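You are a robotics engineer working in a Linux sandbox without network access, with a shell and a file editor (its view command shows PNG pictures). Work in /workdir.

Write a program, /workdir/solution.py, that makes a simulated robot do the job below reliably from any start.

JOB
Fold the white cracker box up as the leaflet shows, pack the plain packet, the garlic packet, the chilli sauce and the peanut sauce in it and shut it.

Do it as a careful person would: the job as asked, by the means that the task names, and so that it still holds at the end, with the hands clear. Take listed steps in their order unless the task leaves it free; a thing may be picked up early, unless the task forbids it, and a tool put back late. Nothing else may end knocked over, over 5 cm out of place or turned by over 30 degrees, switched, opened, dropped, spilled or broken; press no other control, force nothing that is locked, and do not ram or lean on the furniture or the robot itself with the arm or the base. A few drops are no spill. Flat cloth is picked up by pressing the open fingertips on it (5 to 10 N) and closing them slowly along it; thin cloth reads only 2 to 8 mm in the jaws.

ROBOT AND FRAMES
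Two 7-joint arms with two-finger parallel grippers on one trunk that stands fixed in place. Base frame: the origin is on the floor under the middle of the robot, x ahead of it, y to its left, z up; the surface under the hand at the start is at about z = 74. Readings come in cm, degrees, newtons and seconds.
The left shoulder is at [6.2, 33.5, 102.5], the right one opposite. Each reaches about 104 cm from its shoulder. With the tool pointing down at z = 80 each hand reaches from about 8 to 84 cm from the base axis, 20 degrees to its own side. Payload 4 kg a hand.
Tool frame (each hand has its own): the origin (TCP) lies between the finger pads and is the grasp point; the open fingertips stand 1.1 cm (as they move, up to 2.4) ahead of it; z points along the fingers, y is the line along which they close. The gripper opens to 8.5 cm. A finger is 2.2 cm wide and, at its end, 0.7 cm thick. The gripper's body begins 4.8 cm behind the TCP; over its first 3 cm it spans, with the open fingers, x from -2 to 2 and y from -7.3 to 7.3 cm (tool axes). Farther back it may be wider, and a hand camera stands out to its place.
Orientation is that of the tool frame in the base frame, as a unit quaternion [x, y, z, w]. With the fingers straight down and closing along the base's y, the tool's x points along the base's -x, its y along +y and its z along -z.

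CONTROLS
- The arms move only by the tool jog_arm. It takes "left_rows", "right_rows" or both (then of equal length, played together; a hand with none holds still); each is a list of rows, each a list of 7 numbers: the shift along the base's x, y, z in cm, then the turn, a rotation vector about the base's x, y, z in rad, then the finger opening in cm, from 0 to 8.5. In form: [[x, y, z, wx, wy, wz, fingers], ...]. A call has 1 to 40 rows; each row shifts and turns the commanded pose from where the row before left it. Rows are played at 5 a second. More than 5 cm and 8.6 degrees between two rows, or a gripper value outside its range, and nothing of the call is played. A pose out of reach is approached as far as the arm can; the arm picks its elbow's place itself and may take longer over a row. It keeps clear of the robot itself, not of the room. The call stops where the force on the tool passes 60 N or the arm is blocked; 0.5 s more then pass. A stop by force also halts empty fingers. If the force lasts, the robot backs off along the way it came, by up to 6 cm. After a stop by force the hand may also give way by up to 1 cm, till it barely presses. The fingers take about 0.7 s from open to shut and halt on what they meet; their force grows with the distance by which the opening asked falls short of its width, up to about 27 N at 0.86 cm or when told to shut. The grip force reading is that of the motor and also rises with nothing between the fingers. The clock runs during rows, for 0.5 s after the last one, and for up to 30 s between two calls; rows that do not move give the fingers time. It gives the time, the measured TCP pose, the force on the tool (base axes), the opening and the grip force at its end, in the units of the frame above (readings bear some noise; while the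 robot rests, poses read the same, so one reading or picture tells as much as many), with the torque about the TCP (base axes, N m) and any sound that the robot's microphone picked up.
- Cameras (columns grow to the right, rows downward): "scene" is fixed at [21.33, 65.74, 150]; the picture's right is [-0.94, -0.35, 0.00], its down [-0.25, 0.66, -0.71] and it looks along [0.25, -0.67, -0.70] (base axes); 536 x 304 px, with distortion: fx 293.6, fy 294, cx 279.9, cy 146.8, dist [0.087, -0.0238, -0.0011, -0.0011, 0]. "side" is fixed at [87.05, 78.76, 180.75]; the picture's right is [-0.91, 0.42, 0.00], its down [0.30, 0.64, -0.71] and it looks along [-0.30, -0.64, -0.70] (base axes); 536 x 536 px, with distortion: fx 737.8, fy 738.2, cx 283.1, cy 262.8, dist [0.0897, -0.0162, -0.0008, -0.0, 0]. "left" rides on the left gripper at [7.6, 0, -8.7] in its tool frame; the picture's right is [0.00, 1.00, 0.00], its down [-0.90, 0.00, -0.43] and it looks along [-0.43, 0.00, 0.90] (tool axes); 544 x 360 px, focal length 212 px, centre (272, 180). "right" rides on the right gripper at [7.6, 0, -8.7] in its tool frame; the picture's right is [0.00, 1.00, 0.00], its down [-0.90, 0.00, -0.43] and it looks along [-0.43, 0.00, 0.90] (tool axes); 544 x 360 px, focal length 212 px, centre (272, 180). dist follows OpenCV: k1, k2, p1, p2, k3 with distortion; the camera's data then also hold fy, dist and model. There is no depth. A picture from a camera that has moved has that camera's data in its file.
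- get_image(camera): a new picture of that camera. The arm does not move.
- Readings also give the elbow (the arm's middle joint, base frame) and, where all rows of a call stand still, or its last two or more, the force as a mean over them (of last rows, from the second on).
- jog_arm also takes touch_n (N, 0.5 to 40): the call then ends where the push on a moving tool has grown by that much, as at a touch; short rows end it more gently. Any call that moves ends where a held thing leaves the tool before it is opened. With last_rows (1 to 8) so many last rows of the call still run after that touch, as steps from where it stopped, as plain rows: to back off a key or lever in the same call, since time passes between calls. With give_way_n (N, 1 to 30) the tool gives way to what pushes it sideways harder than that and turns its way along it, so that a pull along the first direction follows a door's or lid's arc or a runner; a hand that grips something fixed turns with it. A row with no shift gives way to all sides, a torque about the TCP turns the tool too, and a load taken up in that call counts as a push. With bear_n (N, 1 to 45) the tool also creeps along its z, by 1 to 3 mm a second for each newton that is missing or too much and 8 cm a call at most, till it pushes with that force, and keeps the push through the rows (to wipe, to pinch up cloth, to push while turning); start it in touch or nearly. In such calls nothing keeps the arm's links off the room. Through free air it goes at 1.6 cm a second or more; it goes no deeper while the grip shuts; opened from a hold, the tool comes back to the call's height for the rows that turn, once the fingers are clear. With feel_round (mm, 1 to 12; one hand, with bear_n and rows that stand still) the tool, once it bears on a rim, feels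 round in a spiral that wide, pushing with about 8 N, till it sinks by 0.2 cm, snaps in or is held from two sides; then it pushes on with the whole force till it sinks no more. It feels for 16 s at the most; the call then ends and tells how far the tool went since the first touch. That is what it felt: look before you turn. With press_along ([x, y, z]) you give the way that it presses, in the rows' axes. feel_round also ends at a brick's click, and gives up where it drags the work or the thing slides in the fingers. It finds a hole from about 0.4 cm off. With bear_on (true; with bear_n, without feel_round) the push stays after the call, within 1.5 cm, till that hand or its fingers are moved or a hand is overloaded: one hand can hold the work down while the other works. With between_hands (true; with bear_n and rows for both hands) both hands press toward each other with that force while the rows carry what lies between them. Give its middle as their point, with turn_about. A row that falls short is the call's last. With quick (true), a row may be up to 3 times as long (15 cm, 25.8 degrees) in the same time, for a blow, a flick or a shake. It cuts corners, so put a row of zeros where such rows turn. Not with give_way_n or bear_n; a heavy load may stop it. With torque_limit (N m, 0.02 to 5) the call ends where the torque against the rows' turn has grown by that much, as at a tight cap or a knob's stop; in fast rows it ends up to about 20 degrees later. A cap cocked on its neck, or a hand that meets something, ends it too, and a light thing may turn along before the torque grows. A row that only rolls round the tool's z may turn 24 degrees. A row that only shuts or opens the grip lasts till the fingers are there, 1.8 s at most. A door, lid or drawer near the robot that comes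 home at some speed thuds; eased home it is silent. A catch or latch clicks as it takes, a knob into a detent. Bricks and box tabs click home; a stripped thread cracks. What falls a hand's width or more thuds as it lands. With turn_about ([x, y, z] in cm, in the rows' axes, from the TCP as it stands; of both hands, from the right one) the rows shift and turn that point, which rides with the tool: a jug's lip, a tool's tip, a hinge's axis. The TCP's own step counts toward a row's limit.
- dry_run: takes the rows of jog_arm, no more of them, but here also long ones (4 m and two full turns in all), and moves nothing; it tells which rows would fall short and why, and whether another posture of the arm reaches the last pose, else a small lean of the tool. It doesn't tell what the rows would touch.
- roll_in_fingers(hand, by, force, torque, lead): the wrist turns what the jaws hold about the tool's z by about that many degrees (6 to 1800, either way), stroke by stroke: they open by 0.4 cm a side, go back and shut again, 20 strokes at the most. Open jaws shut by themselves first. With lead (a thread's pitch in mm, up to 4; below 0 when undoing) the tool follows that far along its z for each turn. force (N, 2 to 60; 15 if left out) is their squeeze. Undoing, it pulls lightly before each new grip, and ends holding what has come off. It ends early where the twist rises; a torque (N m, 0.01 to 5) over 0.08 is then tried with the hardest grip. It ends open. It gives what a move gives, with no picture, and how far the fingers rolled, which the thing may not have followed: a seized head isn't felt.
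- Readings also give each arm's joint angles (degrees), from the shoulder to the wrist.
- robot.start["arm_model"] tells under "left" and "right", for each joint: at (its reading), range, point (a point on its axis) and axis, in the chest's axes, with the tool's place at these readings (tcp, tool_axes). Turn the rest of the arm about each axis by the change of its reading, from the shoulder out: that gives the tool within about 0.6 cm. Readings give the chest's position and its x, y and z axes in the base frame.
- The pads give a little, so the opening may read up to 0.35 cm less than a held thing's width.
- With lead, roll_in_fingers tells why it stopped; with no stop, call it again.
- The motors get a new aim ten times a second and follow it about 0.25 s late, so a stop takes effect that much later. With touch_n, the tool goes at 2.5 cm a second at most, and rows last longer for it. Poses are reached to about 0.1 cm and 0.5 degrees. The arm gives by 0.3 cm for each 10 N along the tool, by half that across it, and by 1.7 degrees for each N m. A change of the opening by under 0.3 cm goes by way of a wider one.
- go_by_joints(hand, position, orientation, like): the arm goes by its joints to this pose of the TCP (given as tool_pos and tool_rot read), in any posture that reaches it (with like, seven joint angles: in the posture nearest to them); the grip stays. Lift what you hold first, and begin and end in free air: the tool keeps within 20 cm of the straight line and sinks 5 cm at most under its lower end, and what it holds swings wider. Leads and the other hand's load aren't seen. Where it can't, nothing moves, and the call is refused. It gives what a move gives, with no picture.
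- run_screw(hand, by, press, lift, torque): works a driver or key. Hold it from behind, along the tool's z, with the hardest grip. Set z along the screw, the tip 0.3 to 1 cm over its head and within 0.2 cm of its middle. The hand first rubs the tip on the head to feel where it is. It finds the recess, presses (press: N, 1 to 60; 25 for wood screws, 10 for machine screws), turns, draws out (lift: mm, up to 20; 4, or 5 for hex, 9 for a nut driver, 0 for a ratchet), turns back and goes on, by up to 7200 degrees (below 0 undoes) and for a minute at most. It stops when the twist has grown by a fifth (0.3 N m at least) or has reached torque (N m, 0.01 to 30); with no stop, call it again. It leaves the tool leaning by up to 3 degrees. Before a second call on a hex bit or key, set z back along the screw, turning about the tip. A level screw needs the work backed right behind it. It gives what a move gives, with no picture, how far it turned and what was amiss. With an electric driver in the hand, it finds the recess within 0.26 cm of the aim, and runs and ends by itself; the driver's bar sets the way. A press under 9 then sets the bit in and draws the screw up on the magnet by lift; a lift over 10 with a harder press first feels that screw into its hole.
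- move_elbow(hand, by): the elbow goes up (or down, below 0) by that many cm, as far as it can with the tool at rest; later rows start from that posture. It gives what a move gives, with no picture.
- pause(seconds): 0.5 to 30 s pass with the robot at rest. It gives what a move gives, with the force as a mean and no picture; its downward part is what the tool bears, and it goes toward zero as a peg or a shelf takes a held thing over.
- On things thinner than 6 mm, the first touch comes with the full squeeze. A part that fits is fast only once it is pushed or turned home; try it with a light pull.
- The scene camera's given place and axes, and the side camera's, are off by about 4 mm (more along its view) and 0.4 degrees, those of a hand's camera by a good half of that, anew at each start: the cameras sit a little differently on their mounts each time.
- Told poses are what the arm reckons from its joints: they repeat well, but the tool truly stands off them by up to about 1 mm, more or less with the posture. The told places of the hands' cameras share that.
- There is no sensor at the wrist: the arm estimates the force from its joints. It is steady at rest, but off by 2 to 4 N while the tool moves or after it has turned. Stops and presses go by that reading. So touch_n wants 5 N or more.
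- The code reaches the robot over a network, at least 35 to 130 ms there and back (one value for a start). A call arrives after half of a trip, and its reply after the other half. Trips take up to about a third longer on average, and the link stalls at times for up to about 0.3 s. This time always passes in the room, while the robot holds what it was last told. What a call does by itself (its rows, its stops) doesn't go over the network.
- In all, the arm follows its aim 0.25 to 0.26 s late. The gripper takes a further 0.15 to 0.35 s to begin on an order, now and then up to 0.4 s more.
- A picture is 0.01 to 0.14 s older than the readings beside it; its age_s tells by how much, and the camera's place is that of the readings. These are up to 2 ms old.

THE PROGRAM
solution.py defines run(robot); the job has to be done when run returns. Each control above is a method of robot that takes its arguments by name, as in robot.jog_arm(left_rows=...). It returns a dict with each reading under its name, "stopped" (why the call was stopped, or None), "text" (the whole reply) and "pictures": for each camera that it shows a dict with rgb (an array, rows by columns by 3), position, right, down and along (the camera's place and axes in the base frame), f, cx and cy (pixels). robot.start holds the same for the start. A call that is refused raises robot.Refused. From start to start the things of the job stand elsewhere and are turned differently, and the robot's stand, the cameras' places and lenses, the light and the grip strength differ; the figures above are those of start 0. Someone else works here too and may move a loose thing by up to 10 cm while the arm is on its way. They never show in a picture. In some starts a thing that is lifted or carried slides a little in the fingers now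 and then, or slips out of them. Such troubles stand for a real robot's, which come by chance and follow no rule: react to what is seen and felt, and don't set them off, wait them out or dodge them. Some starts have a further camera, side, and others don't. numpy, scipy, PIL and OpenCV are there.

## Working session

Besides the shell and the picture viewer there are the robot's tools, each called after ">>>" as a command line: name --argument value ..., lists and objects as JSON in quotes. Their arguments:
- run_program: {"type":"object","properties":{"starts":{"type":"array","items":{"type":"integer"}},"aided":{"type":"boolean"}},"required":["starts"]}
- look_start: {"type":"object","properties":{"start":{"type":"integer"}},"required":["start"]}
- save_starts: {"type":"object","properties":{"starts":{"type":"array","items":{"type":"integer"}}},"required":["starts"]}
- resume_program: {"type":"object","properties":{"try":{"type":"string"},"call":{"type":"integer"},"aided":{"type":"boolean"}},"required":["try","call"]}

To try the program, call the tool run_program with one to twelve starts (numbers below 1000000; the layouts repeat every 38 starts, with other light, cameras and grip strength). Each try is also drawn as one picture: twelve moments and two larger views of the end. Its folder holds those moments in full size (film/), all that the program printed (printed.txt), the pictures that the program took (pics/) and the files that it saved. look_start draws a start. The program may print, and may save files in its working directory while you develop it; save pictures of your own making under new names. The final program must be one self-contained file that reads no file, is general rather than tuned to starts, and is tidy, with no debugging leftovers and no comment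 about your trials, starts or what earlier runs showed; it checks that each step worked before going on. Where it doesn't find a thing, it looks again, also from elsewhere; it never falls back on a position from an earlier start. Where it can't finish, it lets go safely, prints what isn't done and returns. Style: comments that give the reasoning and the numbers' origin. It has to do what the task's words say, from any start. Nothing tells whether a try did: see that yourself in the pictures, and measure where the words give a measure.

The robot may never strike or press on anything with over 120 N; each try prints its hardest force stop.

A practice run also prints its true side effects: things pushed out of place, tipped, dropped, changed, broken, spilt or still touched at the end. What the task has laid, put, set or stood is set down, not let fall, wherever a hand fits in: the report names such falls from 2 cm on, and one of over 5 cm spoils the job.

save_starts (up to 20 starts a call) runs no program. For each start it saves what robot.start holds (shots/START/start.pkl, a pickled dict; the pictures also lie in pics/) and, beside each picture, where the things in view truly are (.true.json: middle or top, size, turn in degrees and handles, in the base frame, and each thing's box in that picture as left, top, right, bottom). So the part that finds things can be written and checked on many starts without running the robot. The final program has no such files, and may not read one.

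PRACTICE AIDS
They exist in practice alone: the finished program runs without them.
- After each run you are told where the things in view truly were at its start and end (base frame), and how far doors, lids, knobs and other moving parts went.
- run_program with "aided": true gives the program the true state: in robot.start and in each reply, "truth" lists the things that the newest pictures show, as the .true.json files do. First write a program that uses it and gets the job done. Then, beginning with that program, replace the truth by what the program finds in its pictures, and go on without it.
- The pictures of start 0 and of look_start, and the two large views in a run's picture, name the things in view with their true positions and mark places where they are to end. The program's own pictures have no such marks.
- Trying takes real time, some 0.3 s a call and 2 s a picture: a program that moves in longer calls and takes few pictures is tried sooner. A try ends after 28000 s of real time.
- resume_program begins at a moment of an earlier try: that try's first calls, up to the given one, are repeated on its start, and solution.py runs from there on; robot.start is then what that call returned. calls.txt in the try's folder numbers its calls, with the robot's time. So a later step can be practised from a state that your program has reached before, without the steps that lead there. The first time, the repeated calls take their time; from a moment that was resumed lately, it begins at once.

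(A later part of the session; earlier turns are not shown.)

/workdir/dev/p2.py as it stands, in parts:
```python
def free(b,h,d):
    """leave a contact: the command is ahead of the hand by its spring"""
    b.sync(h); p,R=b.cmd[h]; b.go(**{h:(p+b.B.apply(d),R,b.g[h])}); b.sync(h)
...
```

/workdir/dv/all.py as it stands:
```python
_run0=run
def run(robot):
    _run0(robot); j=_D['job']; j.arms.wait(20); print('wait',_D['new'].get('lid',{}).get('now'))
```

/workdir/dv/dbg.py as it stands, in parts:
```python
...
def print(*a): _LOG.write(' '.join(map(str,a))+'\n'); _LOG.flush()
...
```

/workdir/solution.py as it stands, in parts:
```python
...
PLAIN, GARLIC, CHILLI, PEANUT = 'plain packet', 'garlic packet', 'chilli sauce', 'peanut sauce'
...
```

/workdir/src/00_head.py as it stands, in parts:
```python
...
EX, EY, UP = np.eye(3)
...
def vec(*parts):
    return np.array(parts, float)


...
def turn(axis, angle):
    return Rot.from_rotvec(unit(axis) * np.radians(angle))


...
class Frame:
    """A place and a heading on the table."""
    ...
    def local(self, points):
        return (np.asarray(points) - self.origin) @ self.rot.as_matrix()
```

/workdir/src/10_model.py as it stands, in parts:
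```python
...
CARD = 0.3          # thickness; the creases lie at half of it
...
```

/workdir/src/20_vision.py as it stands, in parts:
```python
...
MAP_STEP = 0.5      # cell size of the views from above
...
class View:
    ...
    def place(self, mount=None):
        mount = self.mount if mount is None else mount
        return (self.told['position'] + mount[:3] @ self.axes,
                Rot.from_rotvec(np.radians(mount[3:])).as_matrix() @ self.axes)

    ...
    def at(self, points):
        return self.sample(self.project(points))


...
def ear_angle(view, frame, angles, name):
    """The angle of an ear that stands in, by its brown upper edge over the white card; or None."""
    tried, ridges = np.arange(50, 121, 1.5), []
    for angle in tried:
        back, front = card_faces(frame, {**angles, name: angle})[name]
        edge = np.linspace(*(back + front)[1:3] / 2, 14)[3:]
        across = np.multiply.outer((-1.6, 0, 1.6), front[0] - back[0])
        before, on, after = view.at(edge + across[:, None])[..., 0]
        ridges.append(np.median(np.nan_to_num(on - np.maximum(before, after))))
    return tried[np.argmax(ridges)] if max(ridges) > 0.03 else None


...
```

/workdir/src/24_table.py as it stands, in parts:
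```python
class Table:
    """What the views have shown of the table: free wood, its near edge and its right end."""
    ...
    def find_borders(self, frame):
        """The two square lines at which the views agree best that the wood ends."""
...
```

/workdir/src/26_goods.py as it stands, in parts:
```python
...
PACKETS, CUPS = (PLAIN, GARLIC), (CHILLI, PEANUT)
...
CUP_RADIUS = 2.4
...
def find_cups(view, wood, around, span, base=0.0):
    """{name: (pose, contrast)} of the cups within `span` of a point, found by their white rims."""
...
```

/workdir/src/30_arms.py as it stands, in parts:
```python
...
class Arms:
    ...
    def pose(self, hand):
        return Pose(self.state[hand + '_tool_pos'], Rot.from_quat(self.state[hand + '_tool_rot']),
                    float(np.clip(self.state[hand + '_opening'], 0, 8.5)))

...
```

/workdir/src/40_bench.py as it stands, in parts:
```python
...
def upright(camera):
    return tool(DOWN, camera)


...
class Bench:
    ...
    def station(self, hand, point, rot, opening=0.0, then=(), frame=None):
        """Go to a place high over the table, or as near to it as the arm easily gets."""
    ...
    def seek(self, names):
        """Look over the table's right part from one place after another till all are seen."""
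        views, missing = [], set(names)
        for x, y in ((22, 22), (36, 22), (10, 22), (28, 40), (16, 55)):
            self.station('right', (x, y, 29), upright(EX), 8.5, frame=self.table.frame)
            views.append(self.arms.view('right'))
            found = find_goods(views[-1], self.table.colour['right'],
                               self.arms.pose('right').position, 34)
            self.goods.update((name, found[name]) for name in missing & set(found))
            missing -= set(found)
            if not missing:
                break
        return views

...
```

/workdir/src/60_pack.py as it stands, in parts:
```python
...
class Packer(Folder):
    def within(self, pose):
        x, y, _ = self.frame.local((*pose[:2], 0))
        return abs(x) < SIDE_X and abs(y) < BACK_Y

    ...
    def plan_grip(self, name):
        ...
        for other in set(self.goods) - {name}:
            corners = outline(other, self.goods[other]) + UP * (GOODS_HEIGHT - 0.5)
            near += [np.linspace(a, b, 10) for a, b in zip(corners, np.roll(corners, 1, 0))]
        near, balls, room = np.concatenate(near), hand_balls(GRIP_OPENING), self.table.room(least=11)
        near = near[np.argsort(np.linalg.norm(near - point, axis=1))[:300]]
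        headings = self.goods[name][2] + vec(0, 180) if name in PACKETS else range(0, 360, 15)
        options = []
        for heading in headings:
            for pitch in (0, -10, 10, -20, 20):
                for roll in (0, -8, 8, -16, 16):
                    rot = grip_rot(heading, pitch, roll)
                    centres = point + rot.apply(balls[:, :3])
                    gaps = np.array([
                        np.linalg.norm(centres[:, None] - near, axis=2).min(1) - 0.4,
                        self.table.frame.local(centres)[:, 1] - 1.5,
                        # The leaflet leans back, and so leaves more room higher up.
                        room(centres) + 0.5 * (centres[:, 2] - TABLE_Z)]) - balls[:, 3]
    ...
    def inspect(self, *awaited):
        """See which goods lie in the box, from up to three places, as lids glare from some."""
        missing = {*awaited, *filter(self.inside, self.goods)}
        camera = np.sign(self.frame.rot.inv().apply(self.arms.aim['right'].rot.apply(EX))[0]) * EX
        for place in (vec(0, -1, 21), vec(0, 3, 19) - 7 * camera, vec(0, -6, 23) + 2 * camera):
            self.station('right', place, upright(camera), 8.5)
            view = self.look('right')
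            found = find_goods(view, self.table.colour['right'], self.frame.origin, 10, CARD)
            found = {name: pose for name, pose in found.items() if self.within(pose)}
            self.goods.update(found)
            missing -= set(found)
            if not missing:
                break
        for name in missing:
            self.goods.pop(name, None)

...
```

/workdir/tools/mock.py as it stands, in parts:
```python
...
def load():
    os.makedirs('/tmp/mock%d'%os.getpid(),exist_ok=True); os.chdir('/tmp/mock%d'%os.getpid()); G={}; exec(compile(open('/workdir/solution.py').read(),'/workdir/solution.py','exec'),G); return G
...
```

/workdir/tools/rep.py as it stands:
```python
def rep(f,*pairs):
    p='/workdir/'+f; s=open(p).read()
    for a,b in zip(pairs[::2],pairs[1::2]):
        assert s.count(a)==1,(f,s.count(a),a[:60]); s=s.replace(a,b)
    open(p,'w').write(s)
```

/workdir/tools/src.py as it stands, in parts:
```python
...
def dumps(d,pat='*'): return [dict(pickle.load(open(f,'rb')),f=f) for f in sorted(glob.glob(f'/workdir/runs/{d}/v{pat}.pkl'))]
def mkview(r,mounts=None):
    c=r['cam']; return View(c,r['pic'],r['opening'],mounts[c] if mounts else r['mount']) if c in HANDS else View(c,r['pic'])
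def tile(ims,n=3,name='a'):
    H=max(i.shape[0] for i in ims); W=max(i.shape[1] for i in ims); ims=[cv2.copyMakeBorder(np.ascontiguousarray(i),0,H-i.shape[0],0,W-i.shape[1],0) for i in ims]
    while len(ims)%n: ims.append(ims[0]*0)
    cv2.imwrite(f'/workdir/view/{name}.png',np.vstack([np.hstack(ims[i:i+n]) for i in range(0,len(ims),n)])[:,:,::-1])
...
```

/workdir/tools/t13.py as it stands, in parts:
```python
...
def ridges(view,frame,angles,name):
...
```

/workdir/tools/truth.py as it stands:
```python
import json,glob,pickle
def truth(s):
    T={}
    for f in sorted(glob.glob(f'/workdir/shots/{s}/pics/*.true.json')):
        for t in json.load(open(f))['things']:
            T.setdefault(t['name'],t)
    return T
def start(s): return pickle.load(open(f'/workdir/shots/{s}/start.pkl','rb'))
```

```bash
cd /workdir && cat src/24_table.py src/26_goods.py; for s in 2 14; do echo "-- $s"; sed -n '/== 14 /,$p' runs/054_start$s/log.txt | cut -c1-150 | grep -vE "^[0-9]+ (look|set_down|carry|pick)" | tail -32; done
```

```text
class Table:
    """What the views have shown of the table: free wood, its near edge and its right end."""

    def __init__(self):
        self.colour = {}    # camera: the wood's colour, taken from a ring round the blank
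        self.free, self.card, self.clutter = np.zeros((3, *MAP_X.shape), bool)
        self.frame = None   # at the corner where the near edge meets the wall, x along the wall
        self.likeness = []

    def add(self, view, frame, over_racks=False):
        seen, card = view.at(MAP), footprint(frame, {})
        known = np.isfinite(seen[..., 0])
        ring = seen[(grown(card, 5) > grown(card, 1.5)) & known]
        if len(ring) > (400 if view.camera in self.colour else 100):
            self.colour[view.camera] = np.median(ring, 0)
        self.card = grown(card, 1) > 0
        if view.camera in self.colour:
            off = cv2.blur(np.nan_to_num(seen - self.colour[view.camera]), (3, 3))
            known = (grown(1 - known.astype(np.uint8), 0.5) | grown(card, 1)) == 0
            # Shadows are warmer and darker. The floor is as warm as the table, but redder.
            wood = (np.abs(off - (0.1, 0, -0.2)) < (0.3, 0.04, 0.9)).all(2)
            self.free |= known & wood
            # Beyond the lid stand racks of thin posts, between which every cell shows wood in
            # some view. There one view from close above is enough to count a cell as taken.
            if over_racks:
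                beyond = self.frame.local(MAP)[..., 1] > self.frame.local(frame.world(EY * 24))[1]
                self.clutter = known & ~wood & beyond
            likeness = np.exp(-((off / (0.25, 0.04, 0.8)) ** 2).sum(2))
            self.likeness.append(np.where(known, likeness, np.nan))

    def find_borders(self, frame):
        """The two square lines at which the views agree best that the wood ends."""
        slopes = np.nansum([np.gradient(v) for v in self.likeness], axis=0)
        cells = MAP[..., :2] - frame.origin[:2]
        close = np.linalg.norm(cells, axis=2) < 70
        cells, slopes = cells[close], slopes[:, close].T

        def border(normal, near, far, weight=1.0):
            bins = np.arange(-far, -near, MAP_STEP)
            rise = np.histogram(cells @ normal, bins, weights=slopes @ normal * weight)[0]
            rise = np.convolve(rise, (1, 2, 3, 3, 3, 2, 1), 'same') / 3
            return rise.max(), bins[rise.argmax()] + MAP_STEP / 2
        best = 0
        for heading in frame.yaw + np.arange(-40, 41):
            inward, leftward = vec(*cs(heading)), vec(*cs(heading + 90))
            first, edge = border(inward, 6, 32)
            second, end = border(leftward, 25, 65, cells @ inward > edge)
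            if first + second > best:
                best = first + second
                self.frame = Frame(*(frame.origin[:2] + edge * inward + end * leftward), heading)

    def top(self):
        return self.frame.local(MAP)[..., 0] > 1.5

    def wood(self):
        return (self.free | self.card) & self.top()

    def room(self, outlines=(), least=2.0):
        """A function that gives the distance of points from whatever stands on the table
        and is at least so wide."""
        top = self.top()

        def without_specks(mask, size):
            return cv2.morphologyEx(mask.astype(np.uint8), cv2.MORPH_OPEN, np.ones((size, size)))
        # The racks' wooden feet reach about 3 beyond their posts.
        taken = without_specks(top & ~self.free, int(least / MAP_STEP))
        taken |= grown(without_specks(top & self.clutter, 2), 3)
        taken[self.card] = 0
        taken |= paint(outlines)
        field = (cv2.distanceTransform(1 - taken, cv2.DIST_L2, 5)
                 - cv2.distanceTransform(taken, cv2.DIST_L2, 5)) * MAP_STEP

        def room(points):
            cells = np.round((points[..., :2] - MAP[0, 0, :2]) / MAP_STEP).astype(int)
            cells = cells.clip(0, np.array(field.shape) - 1)
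            return field[cells[..., 0], cells[..., 1]]
        return room


# ---------------------------------------------------------------------------------------
# The goods. Colours are (warmth, redness) less those of the wood, as read off pictures.
# ---------------------------------------------------------------------------------------

PLAIN, GARLIC, CHILLI, PEANUT = 'plain packet', 'garlic packet', 'chilli sauce', 'peanut sauce'
PACKETS, CUPS = (PLAIN, GARLIC), (CHILLI, PEANUT)
GOODS_HEIGHT = 3.4
PACKET_HALF = vec(5.0, 2.5)
CUP_RADIUS = 2.4


def packet_corners(pose, base=0.0):
    corners = [(x, y, base + z) for x in (-1, 1) for y in (-1, 1) for z in (0, GOODS_HEIGHT)]
    return Frame(*pose).world(np.array(corners) * (*PACKET_HALF, 1))


def outline(name, pose):
    """Corners of a polygon round one of the goods on the table."""
    if name in PACKETS:
        return packet_corners(pose)[[0, 2, 6, 4]]
    return Frame(*pose).world([(*vec(*cs(a)) * CUP_RADIUS, 0) for a in range(0, 360, 30)])


def find_packet(view, wood, name, base=0.0):
    """(pose, doubt) of the yellow or the green packet; doubt is the outline's misfit in cm."""
    warmth, redness, light = np.moveaxis(np.nan_to_num(view.colour - wood), -1, 0)
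    mask = (redness < -0.13) & (light > -1.8) & (warmth > 0.15 if name == PLAIN else warmth < -0.1)
    mask = cv2.morphologyEx(mask.astype(np.uint8), cv2.MORPH_OPEN, np.ones((2, 2)), anchor=(0, 0))
    mask = cv2.morphologyEx(mask, cv2.MORPH_CLOSE, np.ones((7, 7)))
    eye = view.place()[0]
    ways = np.array([cs(angle) for angle in range(0, 360, 10)]).T
    best = None, np.inf
    for contour in cv2.findContours(mask, cv2.RETR_EXTERNAL, cv2.CHAIN_APPROX_NONE)[0]:
        if cv2.contourArea(contour) < 60:
            continue
        pixels = contour[:, 0] + 0.75
        rays = view.rays(pixels)
        if rays[:, 2].max() > -0.2:
            continue
        flat = behind(eye, eye + rays, TABLE_Z + base + 0.7 * GOODS_HEIGHT)[:, :2]
        middle, (first, second), yaw = cv2.minAreaRect(flat.astype(np.float32))
        extent = (pixels @ ways).max(0)
        scale = np.linalg.norm(eye - (*middle, TABLE_Z)) / view.focal[0]

        def misses(pose):
            corners = np.nan_to_num(view.project(packet_corners(pose, base)))
            return ((corners @ ways).max(0) - extent) * scale
        fit = least_squares(misses, (*middle, yaw + 90 * (second > first)), x_scale=(1, 1, 10),
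                            loss='soft_l1', f_scale=0.2)
        doubt = np.sqrt(np.mean(fit.fun ** 2))
        if doubt < min(best[1], 1.5):
            best = vec(*fit.x[:2], wrap(fit.x[2], 180)), doubt
    return best


def find_cups(view, wood, around, span, base=0.0):
    """{name: (pose, contrast)} of the cups within `span` of a point, found by their white rims."""
    step = 0.2
    offsets = np.arange(-span, span + 0.01, step)
    grid = np.dstack(np.meshgrid(around[0] + offsets, around[1] + offsets,
                                 TABLE_Z + base + GOODS_HEIGHT, indexing='ij'))
    colour = view.at(grid) - wood
    white = (colour[..., 2] - colour[..., 0]).astype(np.float32)
    rows, columns = np.indices(white.shape, np.float32)

    def ring(values, radius):
        return np.array([cv2.remap(values, columns + np.float32(s * radius / step),
                                   rows + np.float32(c * radius / step), cv2.INTER_LINEAR,
                                   borderValue=np.nan) for c, s in map(cs, range(0, 360, 18))])
    # On the table a rim stands out from the wood round it; in the box, from its own lid.
    rim = np.max([ring(white, CUP_RADIUS - inset) for inset in (0.05, 0.2, 0.35)], axis=0)
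    rise = np.nan_to_num(rim - ring(white, CUP_RADIUS + (-0.9 if base else 0.5)))
    # A rim must stand out nearly all round, and its lid must be red or brown.
    score = np.percentile(rise, 20, axis=0)
    lid = cv2.blur(np.nan_to_num(colour, nan=-9).astype(np.float32), (13, 13))
    score[(lid[..., 0] < -0.3) | (lid[..., 1] < -0.07)] = 0
    found = {}
    for name, right_colour in ((CHILLI, lid[..., 1] > 0.1), (PEANUT, lid[..., 1] < 0.07)):
        i, j = np.unravel_index((score * right_colour).argmax(), score.shape)
        if score[i, j] * right_colour[i, j] > 0.25:
            weight = np.clip(rise.mean(0) - 0.7 * rise[:, i, j].mean(), 0, None)
            weight *= np.hypot(rows - i, columns - j) < 4
            middle = (grid[..., :2] * weight[..., None]).sum((0, 1)) / weight.sum()
            found[name] = vec(*middle, 0), score[i, j]
    return found


def find_goods(view, wood, around, span, base=0.0):
    """{name: pose} of the goods that a view shows whole."""
    found = {name: pose for name, (pose, _) in find_cups(view, wood, around, span, base).items()}
    for name in PACKETS:
        pose, doubt = find_packet(view, wood, name, base)
        if doubt < 0.6:
            found[name] = pose
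    return found
-- 2
285 == 14 raise_lid t=563 e(0.1,0.2,0.4) 
286 plan_grip plain packet z(0.24,-0.35,-0.90) cam(0.1,0.9,-0.3) down(0.9,0.0,-0.3) 
290 notice True pl err(-0.0,0.3,1) true in box(-11.4,-32.8,1.7,76) 
292 notice True pl err(-0.2,-0.0,-0) true in box(-12.5,-25.2,1.7,77) 
292 FAIL 15 e(0.1,0.2,-0.0) 
Could not pack the plain packet: the plain packet has been moved.
297 plan_grip plain packet z(0.24,-0.36,-0.90) cam(0.1,0.9,-0.3) down(0.9,0.0,-0.3) 
300 notice True pl err(-0.1,0.2,0) true in box(-12.5,-25.2,1.7,77) 
302 notice True pl err(-0.1,0.1,-0) true in box(-12.5,-25.2,1.7,77) 
  TEXT 307 stopped in row 13 (right hand): the force on the tool changed by as much as was asked; the commanded pose now  0,1,-2 2,2,-1
312 == 15 pack t=611 e(0.1,0.0,0.2) 
312 plan_grip garlic packet z(0.23,-0.36,-0.90) cam(0.2,0.9,-0.3) down(0.9,0.0,-0.3) 
315 notice True ga err(-0.0,0.0,-1) true in box(-2.7,-32.3,1.7,75) 
317 notice True ga err(-0.1,0.1,-0) true in box(-2.7,-32.3,1.7,75) 
  TEXT 322 stopped in row 13 (right hand): the force on the tool changed by as much as was asked; the commanded pose now  0,1,-1 0,0,2
327 == 16 pack t=639 e(0.1,0.1,0.2) 
338 FAIL 17 e(0.1,0.1,-0.2) 
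Could not pack the chilli sauce: the chilli sauce is not to be seen.
354 FAIL 17 e(-0.0,0.1,-0.3) 
Could not pack the chilli sauce: the chilli sauce is not to be seen.
370 FAIL 17 e(-0.0,0.1,-0.3) 
Could not pack the chilli sauce: the chilli sauce is not to be seen.
386 FAIL 17 e(0.0,0.0,-0.3) 
Could not pack the chilli sauce: the chilli sauce is not to be seen.
402 FAIL 17 e(-0.0,0.0,-0.4) 
Could not pack the chilli sauce: the chilli sauce is not to be seen.
Not done: pack the chilli sauce; pack the peanut sauce; check the goods; shut the lid.
wait -1.5
-- 14
420 notice True ga err(-0.2,0.0,-0) true in box(5.0,-29.5,1.7,-89) 
431 == 16 pack t=775 e(-0.1,-0.0,0.1) 
431 plan_grip chilli sauce z(-0.04,-0.17,-0.98) cam(0.3,1.0,-0.2) down(1.0,0.0,-0.2) 
434 notice True ch err(-0.2,0.2) true in box(17.5,-34.5,1.7) 
436 notice True ch err(-0.2,0.3) true in box(17.5,-34.5,1.7) 
446 == 17 pack t=805 e(-0.1,-0.0,0.1) 
446 plan_grip peanut sauce z(0.00,0.00,-1.00) cam(0.9,-0.5,0.0) down(1.0,0.0,0.0) 
449 notice True pe err(-18.5,28.1) true in box(26.1,-21.3,1.7) 
451 notice True pe err(-18.3,28.1) true in box(26.1,-21.3,1.7) 
  TEXT 453 stopped in row 8 (right hand): the force on the tool changed by as much as was asked; the commanded pose now l -1,4,-6 -0,0,0
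453 FAIL 18 e(-0.1,-0.0,-0.2) 
Could not pack the peanut sauce: a finger met something beside the peanut sauce.
457 plan_grip peanut sauce z(0.00,0.00,-1.00) cam(0.9,-0.5,0.0) down(1.0,0.0,0.0) 
459 notice True pe err(-23.3,25.7) true in box(26.1,-21.3,1.7) 
459 FAIL 18 e(-0.1,-0.1,-0.2) 
Could not pack the peanut sauce: the peanut sauce has been moved.
465 plan_grip peanut sauce z(0.00,0.00,-1.00) cam(-1.0,0.3,0.0) down(-1.0,0.0,0.0) 
468 notice False pe err(-19.6,28.6) true in box(26.1,-21.3,1.7) 
468 FAIL 18 e(-0.1,-0.1,-0.2) 
Could not pack the peanut sauce: the peanut sauce is not where it was.
470 plan_grip peanut sauce z(0.00,0.00,-1.00) cam(-0.9,0.5,0.0) down(-1.0,0.0,0.0) 
472 notice False pe err(-18.8,28.1) true in box(26.1,-21.3,1.7) 
472 FAIL 18 e(-0.2,-0.1,-0.2) 
Could not pack the peanut sauce: the peanut sauce is not where it was.
476 plan_grip peanut sauce z(0.00,0.00,-1.00) cam(0.9,-0.5,0.0) down(1.0,0.0,0.0) 
479 notice True pe err(-18.5,28.1) true in box(26.1,-21.3,1.7) 
481 notice True pe err(-18.3,28.1) true in box(26.1,-21.3,1.7) 
  TEXT 483 stopped in row 8 (right hand): the force on the tool changed by as much as was asked; the commanded pose now l -0,4,-6 0,-1,2
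483 FAIL 18 e(-0.2,-0.1,-0.3) 
Could not pack the peanut sauce: a finger met something beside the peanut sauce.
Not done: pack the peanut sauce; check the goods; shut the lid.
wait -2.0
```

```bash
cd /workdir && export OMP_NUM_THREADS=1 OPENBLAS_NUM_THREADS=1 && python3 - <<'EOF'
import sys; sys.path.insert(0,'tools')
from rep import rep
rep('src/20_vision.py',"        ridges.append(np.median(np.nan_to_num(on - np.maximum(before, after))))\n    return tried[np.argmax(ridges)] if max(ridges) > 0.03 else None",
"        # Up to half of the edge may have wood behind it.\n        ridges.append(np.percentile(np.nan_to_num(on - np.maximum(before, after)), 70))\n    return tried[np.argmax(ridges)] if max(ridges) > 0.05 else None")
EOF
cat > tools/t12.py <<'EOF'
from src import *
ims=[]
for d,ns in (('054_start2',range(328,339)),('054_start14',(446,449))):
  for n in ns:
    for r in dumps(d,'%03d_*'%n):
        v=mkview(r); ims.append(v.told['rgb'].copy()); print(d,n,v.place()[0])
tile([ims[i] for i in (1,2,-2,-1)],2)
S=pickle.load(open('/workdir/runs/054_start2/s_14.pkl','rb')); print(S['goods'],S['table']['frame'],S['table']['colour'])
S=pickle.load(open('/workdir/runs/054_start14/s_0.pkl','rb')); print(S['goods'],S['table']['frame'],S['table']['colour'])
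for i in (14,15,16,17): print(pickle.load(open(f'/workdir/runs/054_start14/s_{i}.pkl','rb'))['goods'].get('peanut sauce'))
EOF
cd tools && python3 t12.py
```

```text
054_start2 329 [ 68.61 -11.41 112.65]
054_start2 331 [ 70.17 -13.99 112.72]
054_start2 333 [ 57.44 -11.21 112.7 ]
054_start2 335 [ 63.54  -0.64 112.81]
054_start2 338 [ 53.09  10.72 112.83]
054_start14 446 [ 57.89  -6.12 104.19]
054_start14 449 [ 64.22  -2.14 100.57]
{'garlic packet': array([ 56.86, -38.13,  84.47]), 'peanut sauce': array([ 58.54, -20.9 ,   0.  ]), 'plain packet': array([ 48.47, -40.06,  87.3 ])} [ 40.28 -33.41   0.74] {'scene': array([ 0.66, -0.09,  4.35], dtype=float32), 'right': array([ 0.72, -0.07,  4.5 ], dtype=float32), 'left': array([ 0.69, -0.07,  4.44], dtype=float32), 'side': array([ 0.7 , -0.08,  4.19], dtype=float32)}
{'plain packet': array([ 46.85, -38.09, -66.69]), 'chilli sauce': array([ 67.78, -39.55,   0.  ]), 'garlic packet': array([ 55.09, -34.63,  89.88]), 'peanut sauce': array([ 76.54, -26.48,   0.  ])} [ 39.39 -49.09  -0.52] {'scene': array([ 0.78, -0.06,  4.18], dtype=float32), 'right': array([ 0.75, -0.05,  4.33], dtype=float32), 'left': array([ 0.73, -0.05,  4.46], dtype=float32), 'side': array([ 0.74, -0.06,  4.09], dtype=float32)}
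[ 76.54 -26.48   0.  ]
[ 76.54 -26.48   0.  ]
[ 76.54 -26.48   0.  ]
[57.95  1.78  0.  ]
```

View /workdir/view/a.png

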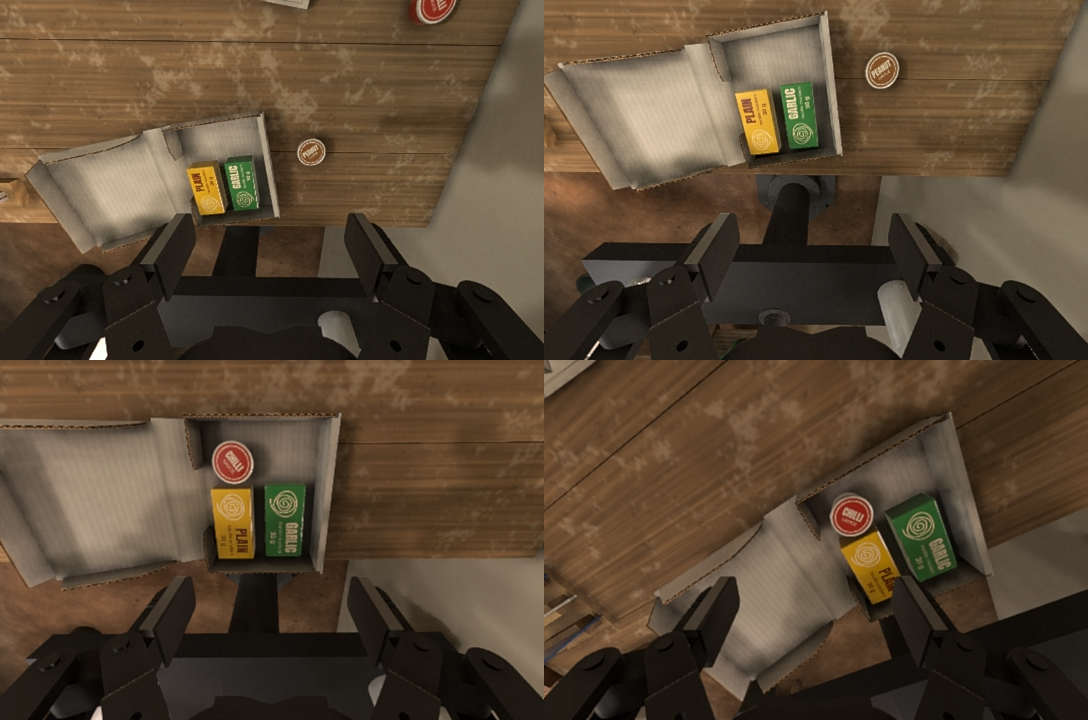

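```bash
cd /workdir && export OMP_NUM_THREADS=1 OPENBLAS_NUM_THREADS=1 && cat tools/t11.py; cat > tools/t14.py <<'EOF'
from src import *
np.set_printoptions(precision=2)
R={CHILLI:[],PEANUT:[]}
for d in sorted(glob.glob('/workdir/runs/05[124]_*')):
    d=d.split('/')[-1]
    try: S=pickle.load(open(f'/workdir/runs/{d}/s_0.pkl','rb'))
    except: continue
    print(d[2:],S['table']['frame'].round(0),end='; ')
    wood=S['table']['colour']['right']
    for r in dumps(d,'*right'):
        if r['opening']<8: continue
        v=mkview(r)
        for n in R:
            t=r['truth'].get(n)
            if not t: continue
            c=np.array(t['centre']); o=np.arange(-1.2,1.21,.2); g=np.dstack(np.meshgrid(c[0]+o,c[1]+o,c[2]+1.7))
            col=(v.at(g)-wood).reshape(-1,3)
            if np.isfinite(col).all(): R[n].append([*col.mean(0),*np.percentile(col[:,1],(50,80)),c[2]])
print()
for n in R: a=np.array(R[n]); print(n,len(a)); print(np.percentile(a,(0,2,10,50,90,98,100),axis=0).T[:5])
EOF
cd tools && python3 t14.py
```

```text
"""goods detection on run dumps"""
exec(open('/workdir/tools/src.py').read())
import os
from multiprocessing import Pool
def one(d):
    out=[]
    if not os.path.exists(f'/workdir/runs/{d}/s_0.pkl'): return out
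    S=pickle.load(open(f'/workdir/runs/{d}/s_0.pkl','rb')); wood=S['table']['colour']['right']
    n14=pickle.load(open(f'/workdir/runs/{d}/s_14.pkl','rb'))['n'] if os.path.exists(f'/workdir/runs/{d}/s_14.pkl') else 9999
    for r in dumps(d,'*right'):
        k=int(r['f'].split('/v')[1][:3])
        if not(k>n14 or S['n']-1<=k<=S['n']) or r['opening']<8: continue
        v=mkview(r)
        for n in PACKETS+CUPS:
            if n not in r['truth']: continue
            t=r['truth'][n]; c=np.array(t['centre']); px=v.project(c+vec(0,0,1.7)); base=CARD*(c[2]>75.85)
            ring=v.at((outline(n,vec(*c[:2],t['yaw']))+UP*3.4)[None])
            if not np.isfinite(ring).all() or np.linalg.norm(v.place()[0]-c)>45: continue
            if n in CUPS: g=find_cups(v,wood,c+(3.03,2.07,0),10,base).get(n)
            else:
                g=find_packet(v,wood,n,base); g=g if g[1]<0.6 else None
            out.append((n in CUPS,base>0,np.nan if g is None else np.linalg.norm(g[0][:2]-c[:2]),0 if g is None else g[1],d[4:]+'/'+str(k),n))
    return out
if __name__=='__main__':
    ds=[os.path.basename(d) for p in sys.argv[1:] for d in sorted(glob.glob(f'/workdir/runs/{p}*'))]
    R=sum(Pool(2).map(one,ds),[])
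    for cup in(0,1):
        for inb in(0,1):
            e=np.array([r[2] for r in R if r[:2]==(cup,inb)]); s=np.array([r[3] for r in R if r[:2]==(cup,inb)])
            print('cup' if cup else 'packet','box' if inb else 'table',len(e),'missed',np.isnan(e).sum(),'err',np.nanpercentile(e,(50,95,100)),'score',np.percentile(s[s>0],(0,5,50)),[f'{r[4]}{r[5][:2]}:{r[2]:.1f}' for r in R if r[:2]==(cup,inb) and not r[2]<.7][:9])
1_start12 [ 40. -60.   0.]; 1_start21 [ 29. -49.   0.]; 1_start33 [ 40. -50.  -0.]; 2_start10 [ 35. -54.  -0.]; 2_start11 [ 30. -49.   0.]; 2_start13 [ 34. -55.  -0.]; 2_start14 [ 39. -49.  -1.]; 2_start2 [ 40. -33.   1.]; 2_start3 [ 40. -50.   1.]; 2_start4 [ 25. -54.  -0.]; 2_start5 [ 29. -49.  -1.]; 2_start6 [ 30. -49.   0.]; 2_start7 [ 29. -49.  -1.]; 2_start8 [ 29. -50.  -0.]; 2_start9 [ 34. -55.  -0.]; 4_start11 [ 30. -49.   0.]; 4_start14 [ 39. -49.  -1.]; 4_start2 [ 40. -33.   1.]; 4_start3 [ 40. -50.   1.]; 4_start6 [ 30. -49.   0.]; 4_start9 [ 35. -55.  -0.]; 
chilli sauce 155
[[-0.31  0.01  0.14  0.34  0.46  0.52  0.59]
 [ 0.15  0.22  0.24  0.28  0.31  0.32  0.33]
 [-0.38 -0.3  -0.2  -0.02  0.18  0.37  0.67]
 [ 0.14  0.22  0.24  0.27  0.32  0.35  0.4 ]
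 [ 0.21  0.32  0.36  0.42  0.48  0.51  0.52]]
peanut sauce 186
[[-0.28 -0.02 -0.    0.1   0.16  0.18  0.21]
 [-0.04 -0.03 -0.02 -0.01  0.01  0.01  0.06]
 [-0.32 -0.14 -0.03  0.1   0.22  0.43  0.56]
 [-0.02 -0.02 -0.01  0.01  0.02  0.02  0.06]
 [ 0.    0.    0.01  0.02  0.03  0.04  0.08]]
```

```bash
cd /workdir && export OMP_NUM_THREADS=1 OPENBLAS_NUM_THREADS=1 && python3 - <<'EOF'
import sys; sys.path.insert(0,'tools')
from rep import rep
rep('src/26_goods.py','''    found = {}
    for name, right_colour in ((CHILLI, lid[..., 1] > 0.1), (PEANUT, lid[..., 1] < 0.07)):
        i, j = np.unravel_index((score * right_colour).argmax(), score.shape)
        if score[i, j] * right_colour[i, j] > 0.25:
            weight = np.clip(rise.mean(0) - 0.7 * rise[:, i, j].mean(), 0, None)
            weight *= np.hypot(rows - i, columns - j) < 4
            middle = (grid[..., :2] * weight[..., None]).sum((0, 1)) / weight.sum()
            found[name] = vec(*middle, 0), score[i, j]
    return found
''','''    found = {}
    while score.max() > 0.25:
        i, j = np.unravel_index(score.argmax(), score.shape)
        apart = np.hypot(rows - i, columns - j) * step
        weight = np.clip(rise.mean(0) - 0.7 * rise[:, i, j].mean(), 0, None) * (apart < 0.8)
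        middle = (grid[..., :2] * weight[..., None]).sum((0, 1)) / weight.sum()
        name = CHILLI if lid[i, j, 1] > 0.1 else PEANUT     # about 0.28 and 0.0
        found.setdefault(name, (vec(*middle, 0), score[i, j]))
        score[apart < 2 * CUP_RADIUS - 0.4] = 0
    return found
''')
rep('src/60_pack.py',"        missing = {*awaited, *filter(self.inside, self.goods)}\n","        expected = {*awaited, *filter(self.inside, self.goods)}\n        missing = set(expected)\n")
rep('src/60_pack.py',"            found = {name: pose for name, pose in found.items() if self.within(pose)}\n","            found = {name: pose for name, pose in found.items()\n                     if name in expected and self.within(pose)}\n")
EOF
cat > tools/t15.py <<'EOF'
"""false cups"""
exec(open('/workdir/tools/src.py').read())
import os
from multiprocessing import Pool
def one(d):
    out=[]
    if not os.path.exists(f'/workdir/runs/{d}/s_14.pkl'): return out
    S=pickle.load(open(f'/workdir/runs/{d}/s_14.pkl','rb')); wood=S['table']['colour']['right']
    for r in dumps(d,'*right'):
        k=int(r['f'].split('/v')[1][:3])
        if k<=S['n'] or r['opening']<8: continue
        v=mkview(r)
        for base,c,span in ((CARD,r['frame'],10),(0,v.place()[0],25)):
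            for n,(p,s) in find_cups(v,wood,c,span,base).items():
                t=r['T'].get(n); e=np.linalg.norm(p[:2]-t['centre'][:2]) if t else 99
                out.append((base>0,e>1.5,s,f"{d[2:]}/{k}{n[:2]}:{s:.2f}@{Frame(*r['frame']).local(vec(*p[:2],0))[:2].round()}"))
    return out
if __name__=='__main__':
    ds=[os.path.basename(d) for p in sys.argv[1:] for d in sorted(glob.glob(f'/workdir/runs/{p}*'))]
    R=sum(Pool(2).map(one,ds),[])
    for b in (0,1):
        print('box' if b else 'table','true',np.percentile([r[2] for r in R if r[:2]==(b,0)],(0,3,10,50)),sum(r[:2]==(b,0) for r in R),'false',sum(r[:2]==(b,1) for r in R),[r[3] for r in sorted(R,key=lambda r:-r[2]) if r[:2]==(b,1)][:10])
EOF
python3 tools/t15.py 051 052 054; cat > tools/t12.py <<'EOF'
from src import *
S=pickle.load(open('/workdir/runs/054_start2/s_0.pkl','rb'))
ims=[(np.nan_to_num(l,nan=.3)[20:170,0:160]*255).astype(np.uint8)[::-1,::-1] for l in S['table']['likeness']]
tile([np.dstack([i]*3) for i in ims],7); print(len(ims))
EOF
cd tools; python3 t12.py
```

```text
table true [0.25 0.36 0.45 0.7 ] 202 false 1 ['1_start21/284pe:0.45@[ -4. -17.]']
box true [0.66 0.84 0.94 1.18] 49 false 12 ['2_start4/365pe:0.53@[ 7. -0.]', '2_start13/306pe:0.45@[ 4. -1.]', '4_start14/451pe:0.43@[8. 7.]', '4_start14/479pe:0.32@[8. 7.]', '2_start4/305pe:0.31@[-8.  7.]', '4_start14/481pe:0.30@[8. 7.]', '4_start14/470pe:0.30@[7. 7.]', '2_start4/322pe:0.30@[-8.  7.]', '2_start4/367pe:0.28@[7. 7.]', '2_start5/289pe:0.28@[-6. -0.]']
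15
```

View /workdir/view/a.png

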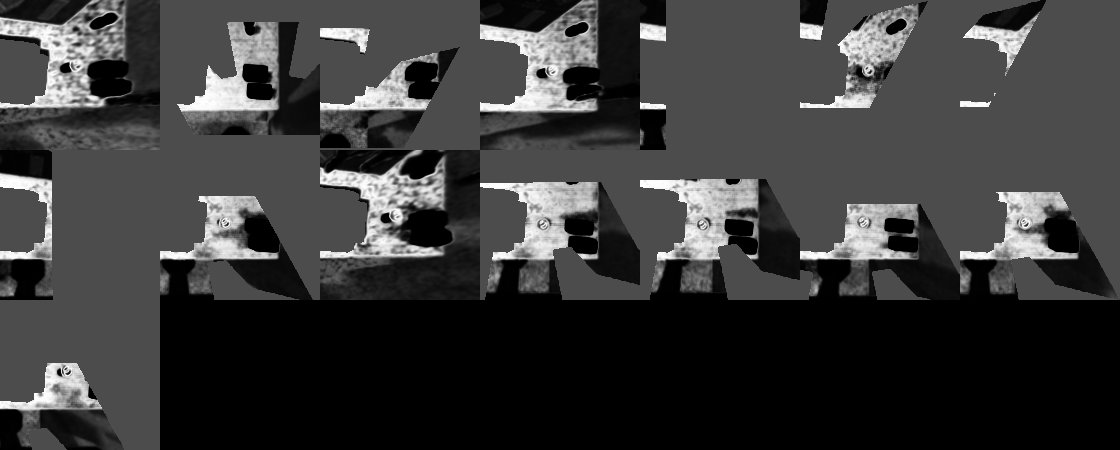

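```bash
cd /workdir && export OMP_NUM_THREADS=1 OPENBLAS_NUM_THREADS=1 && python3 - <<'EOF'
import sys; sys.path.insert(0,'tools')
from rep import rep
rep('src/26_goods.py',"    while score.max() > 0.25:\n","    while score.max() > (0.58 if base else 0.25):    # rims reach about 1.2 and 0.7\n")
rep('src/24_table.py','''        cells, slopes = cells[close], slopes[:, close].T

        def border(normal, near, far, weight=1.0):
            bins = np.arange(-far, -near, MAP_STEP)
            rise = np.histogram(cells @ normal, bins, weights=slopes @ normal * weight)[0]
            rise = np.convolve(rise, (1, 2, 3, 3, 3, 2, 1), 'same') / 3
            return rise.max(), bins[rise.argmax()] + MAP_STEP / 2
''','''        cells, slopes, free = cells[close], slopes[:, close].T, self.free[close]

        def border(normal, near, far, top=None):
            bins = np.arange(-far, -near, MAP_STEP)
            weights = slopes @ normal * (1 if top is None else top)
            rise = np.histogram(cells @ normal, bins, weights=weights)[0]
            rise = np.convolve(rise, (1, 2, 3, 3, 3, 2, 1), 'same') / 3
            if top is not None:     # a row of goods makes a line too, but has wood beyond it
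                beyond = np.histogram(cells[top & free] @ normal + 3, bins)[0].cumsum()
                rise *= np.exp(-beyond * MAP_STEP ** 2 / 200)
            return rise.max(), bins[rise.argmax()] + MAP_STEP / 2
''')
rep('src/40_bench.py','''        for x, y in ((22, 22), (36, 22), (10, 22), (28, 40), (16, 55)):
            self.station('right', (x, y, 29), upright(EX), 8.5, frame=self.table.frame)
''','''        # The camera looks 25 back at the fingers; with these leaning ahead it sees farther out.
        for x, y, lean in ((22, 22, 10), (38, 22, 24), (14, 22, 0), (34, 42, 24), (16, 50, 10)):
            self.station('right', (x, y, 29), turn(-EY, lean) * upright(EX), 8.5,
                         frame=self.table.frame)
''')
EOF
cat > tools/t14.py <<'EOF'
from src import *
for d in sorted(glob.glob('/workdir/runs/05[124]_*')):
    try: S=pickle.load(open(f'{d}/s_0.pkl','rb'))
    except: continue
    t=Table(); vars(t).update(S['table']); t.find_borders(Frame(*S['frame']))
    if np.abs(t.frame.pose-S['table']['frame']).max()>1.1: print(d[-10:],S['table']['frame'].round(0),t.frame.pose.round(0))
print((turn(-EY,20)*upright(EX)).apply(UP))
for s in range(38):
    T=truth(s); g=[T[n]['centre'] for n in PACKETS+CUPS if n in T]; b=T['white cracker box']
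    d=[np.hypot(c[0]-6.2,c[1]+33.5) for c in g]
    if max(d)>68 or min(d)<30 or len(g)<4: print(s,len(g),np.round(d),np.round(b['centre'][:2]),b['yaw'],[np.round(c[:2]).tolist() for c in g if not 30<np.hypot(c[0]-6.2,c[1]+33.5)<68])
EOF
cd tools; python3 t14.py
```

```text
052_start2 [ 40. -33.   1.] [ 40. -50.   1.]
054_start2 [ 40. -33.   1.] [ 40. -50.   1.]
[ 0.34  0.   -0.94]
1 4 [72. 83. 93. 99.] [53. 47.] 47.0 [[60.0, 15.0], [67.0, 23.0], [75.0, 30.0], [86.0, 25.0]]
2 4 [43. 51. 73. 54.] [60.  6.] -5.0 [[79.0, -36.0]]
5 4 [29. 57. 50. 39.] [49. -0.] -6.0 [[35.0, -33.0]]
7 4 [29. 62. 42. 46.] [46. -5.] 0.0 [[35.0, -30.0]]
10 4 [39. 53. 71. 64.] [ 54. -14.] -11.0 [[77.0, -32.0]]
12 4 [68. 63. 51. 40.] [ 58. -13.] -28.0 [[74.0, -34.0]]
14 4 [41. 49. 62. 71.] [60. -4.] 3.0 [[77.0, -26.0]]
16 4 [48. 62. 56. 72.] [61. -2.] 8.0 [[78.0, -28.0]]
19 4 [42. 73. 54. 73.] [53. -5.] -15.0 [[79.0, -32.0], [78.0, -20.0]]
23 4 [27. 35. 46. 51.] [44.  5.] -5.0 [[29.0, -19.0]]
25 4 [40. 50. 62. 77.] [54. -6.] -17.0 [[83.0, -29.0]]
30 4 [28. 47. 56. 40.] [46. -0.] 3.0 [[34.0, -27.0]]
33 4 [52. 65. 68. 71.] [64. -1.] -4.0 [[76.0, -23.0]]
34 4 [49. 45. 69. 58.] [64.  4.] -4.0 [[74.0, -45.0]]
35 4 [35. 55. 59. 69.] [ 53. -10.] 20.0 [[75.0, -36.0]]
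```

```bash
cd /workdir && export OMP_NUM_THREADS=1 OPENBLAS_NUM_THREADS=1 && sed -i 's/for pitch in (0, -10, 10, -20, 20):/for pitch in (0, -10, 10, -20, 20, -30, 30):/' src/60_pack.py && ./build all.py && timeout 500 python3 tools/kmock.py 2 23 2>&1 | tail -12; cat tools/sm.py
```

```text
2 t576 c266 apart2.7@34 wall8@238 lim13@12r[78,32,92,97,-32,85,-162] miss0@318 end-49.5@0 | 59,6,-6 -> 50,4,0 ; 50,4,0 -> 51,-7,0 
23 t550 c265 apart2.7@34 wall6.6@131 lim0@12r[74,21,74,97,-20,78,-175] miss0@317 end-49.5@0 | 44,5,-3 -> 41,4,-3 ; 41,4,-3 -> 47,-7,0 
"""compact summary of runs: python3 tools/sm.py 051 [-v]"""
import sys,glob,re,os
for pre in [a for a in sys.argv[1:] if a[0]!='-']:
  for d in sorted(glob.glob(f'/workdir/runs/{pre}*'),key=lambda d:(d.split('_start')[0],int(d.split('_start')[1]))):
    f=d+'/log.txt'
    if not os.path.exists(f): print(os.path.basename(d),'|',open(d+'/printed.txt').read()[-600:].replace('\n',' | ')); continue
    L=open(f).read().split('\n'); done=[l for l in L if ' == ' in l]
    ang={}
    for l in L:
        for k,v in re.findall(r'\b([A-Z]{2,3})=(-?\d+)',l): ang[k]=v
    print(os.path.basename(d),'last:',' '.join(done[-1].split()[:5]) if done else None,'|',' '.join(f'{k}{v}' for k,v in ang.items() if k in('LS','RS','FW','IW','BW','LID','LW','RW','FL')),'|',[l for l in L if l.startswith('wait')])
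    for l in L:
        if re.search(r'FAIL|Could not|CRASH|GAVE|Not done|Error|REFUSED|File "',l) or ('TEXT' in l and re.search('stop|thud|short',l)): print('   ',l.strip()[:150])
```

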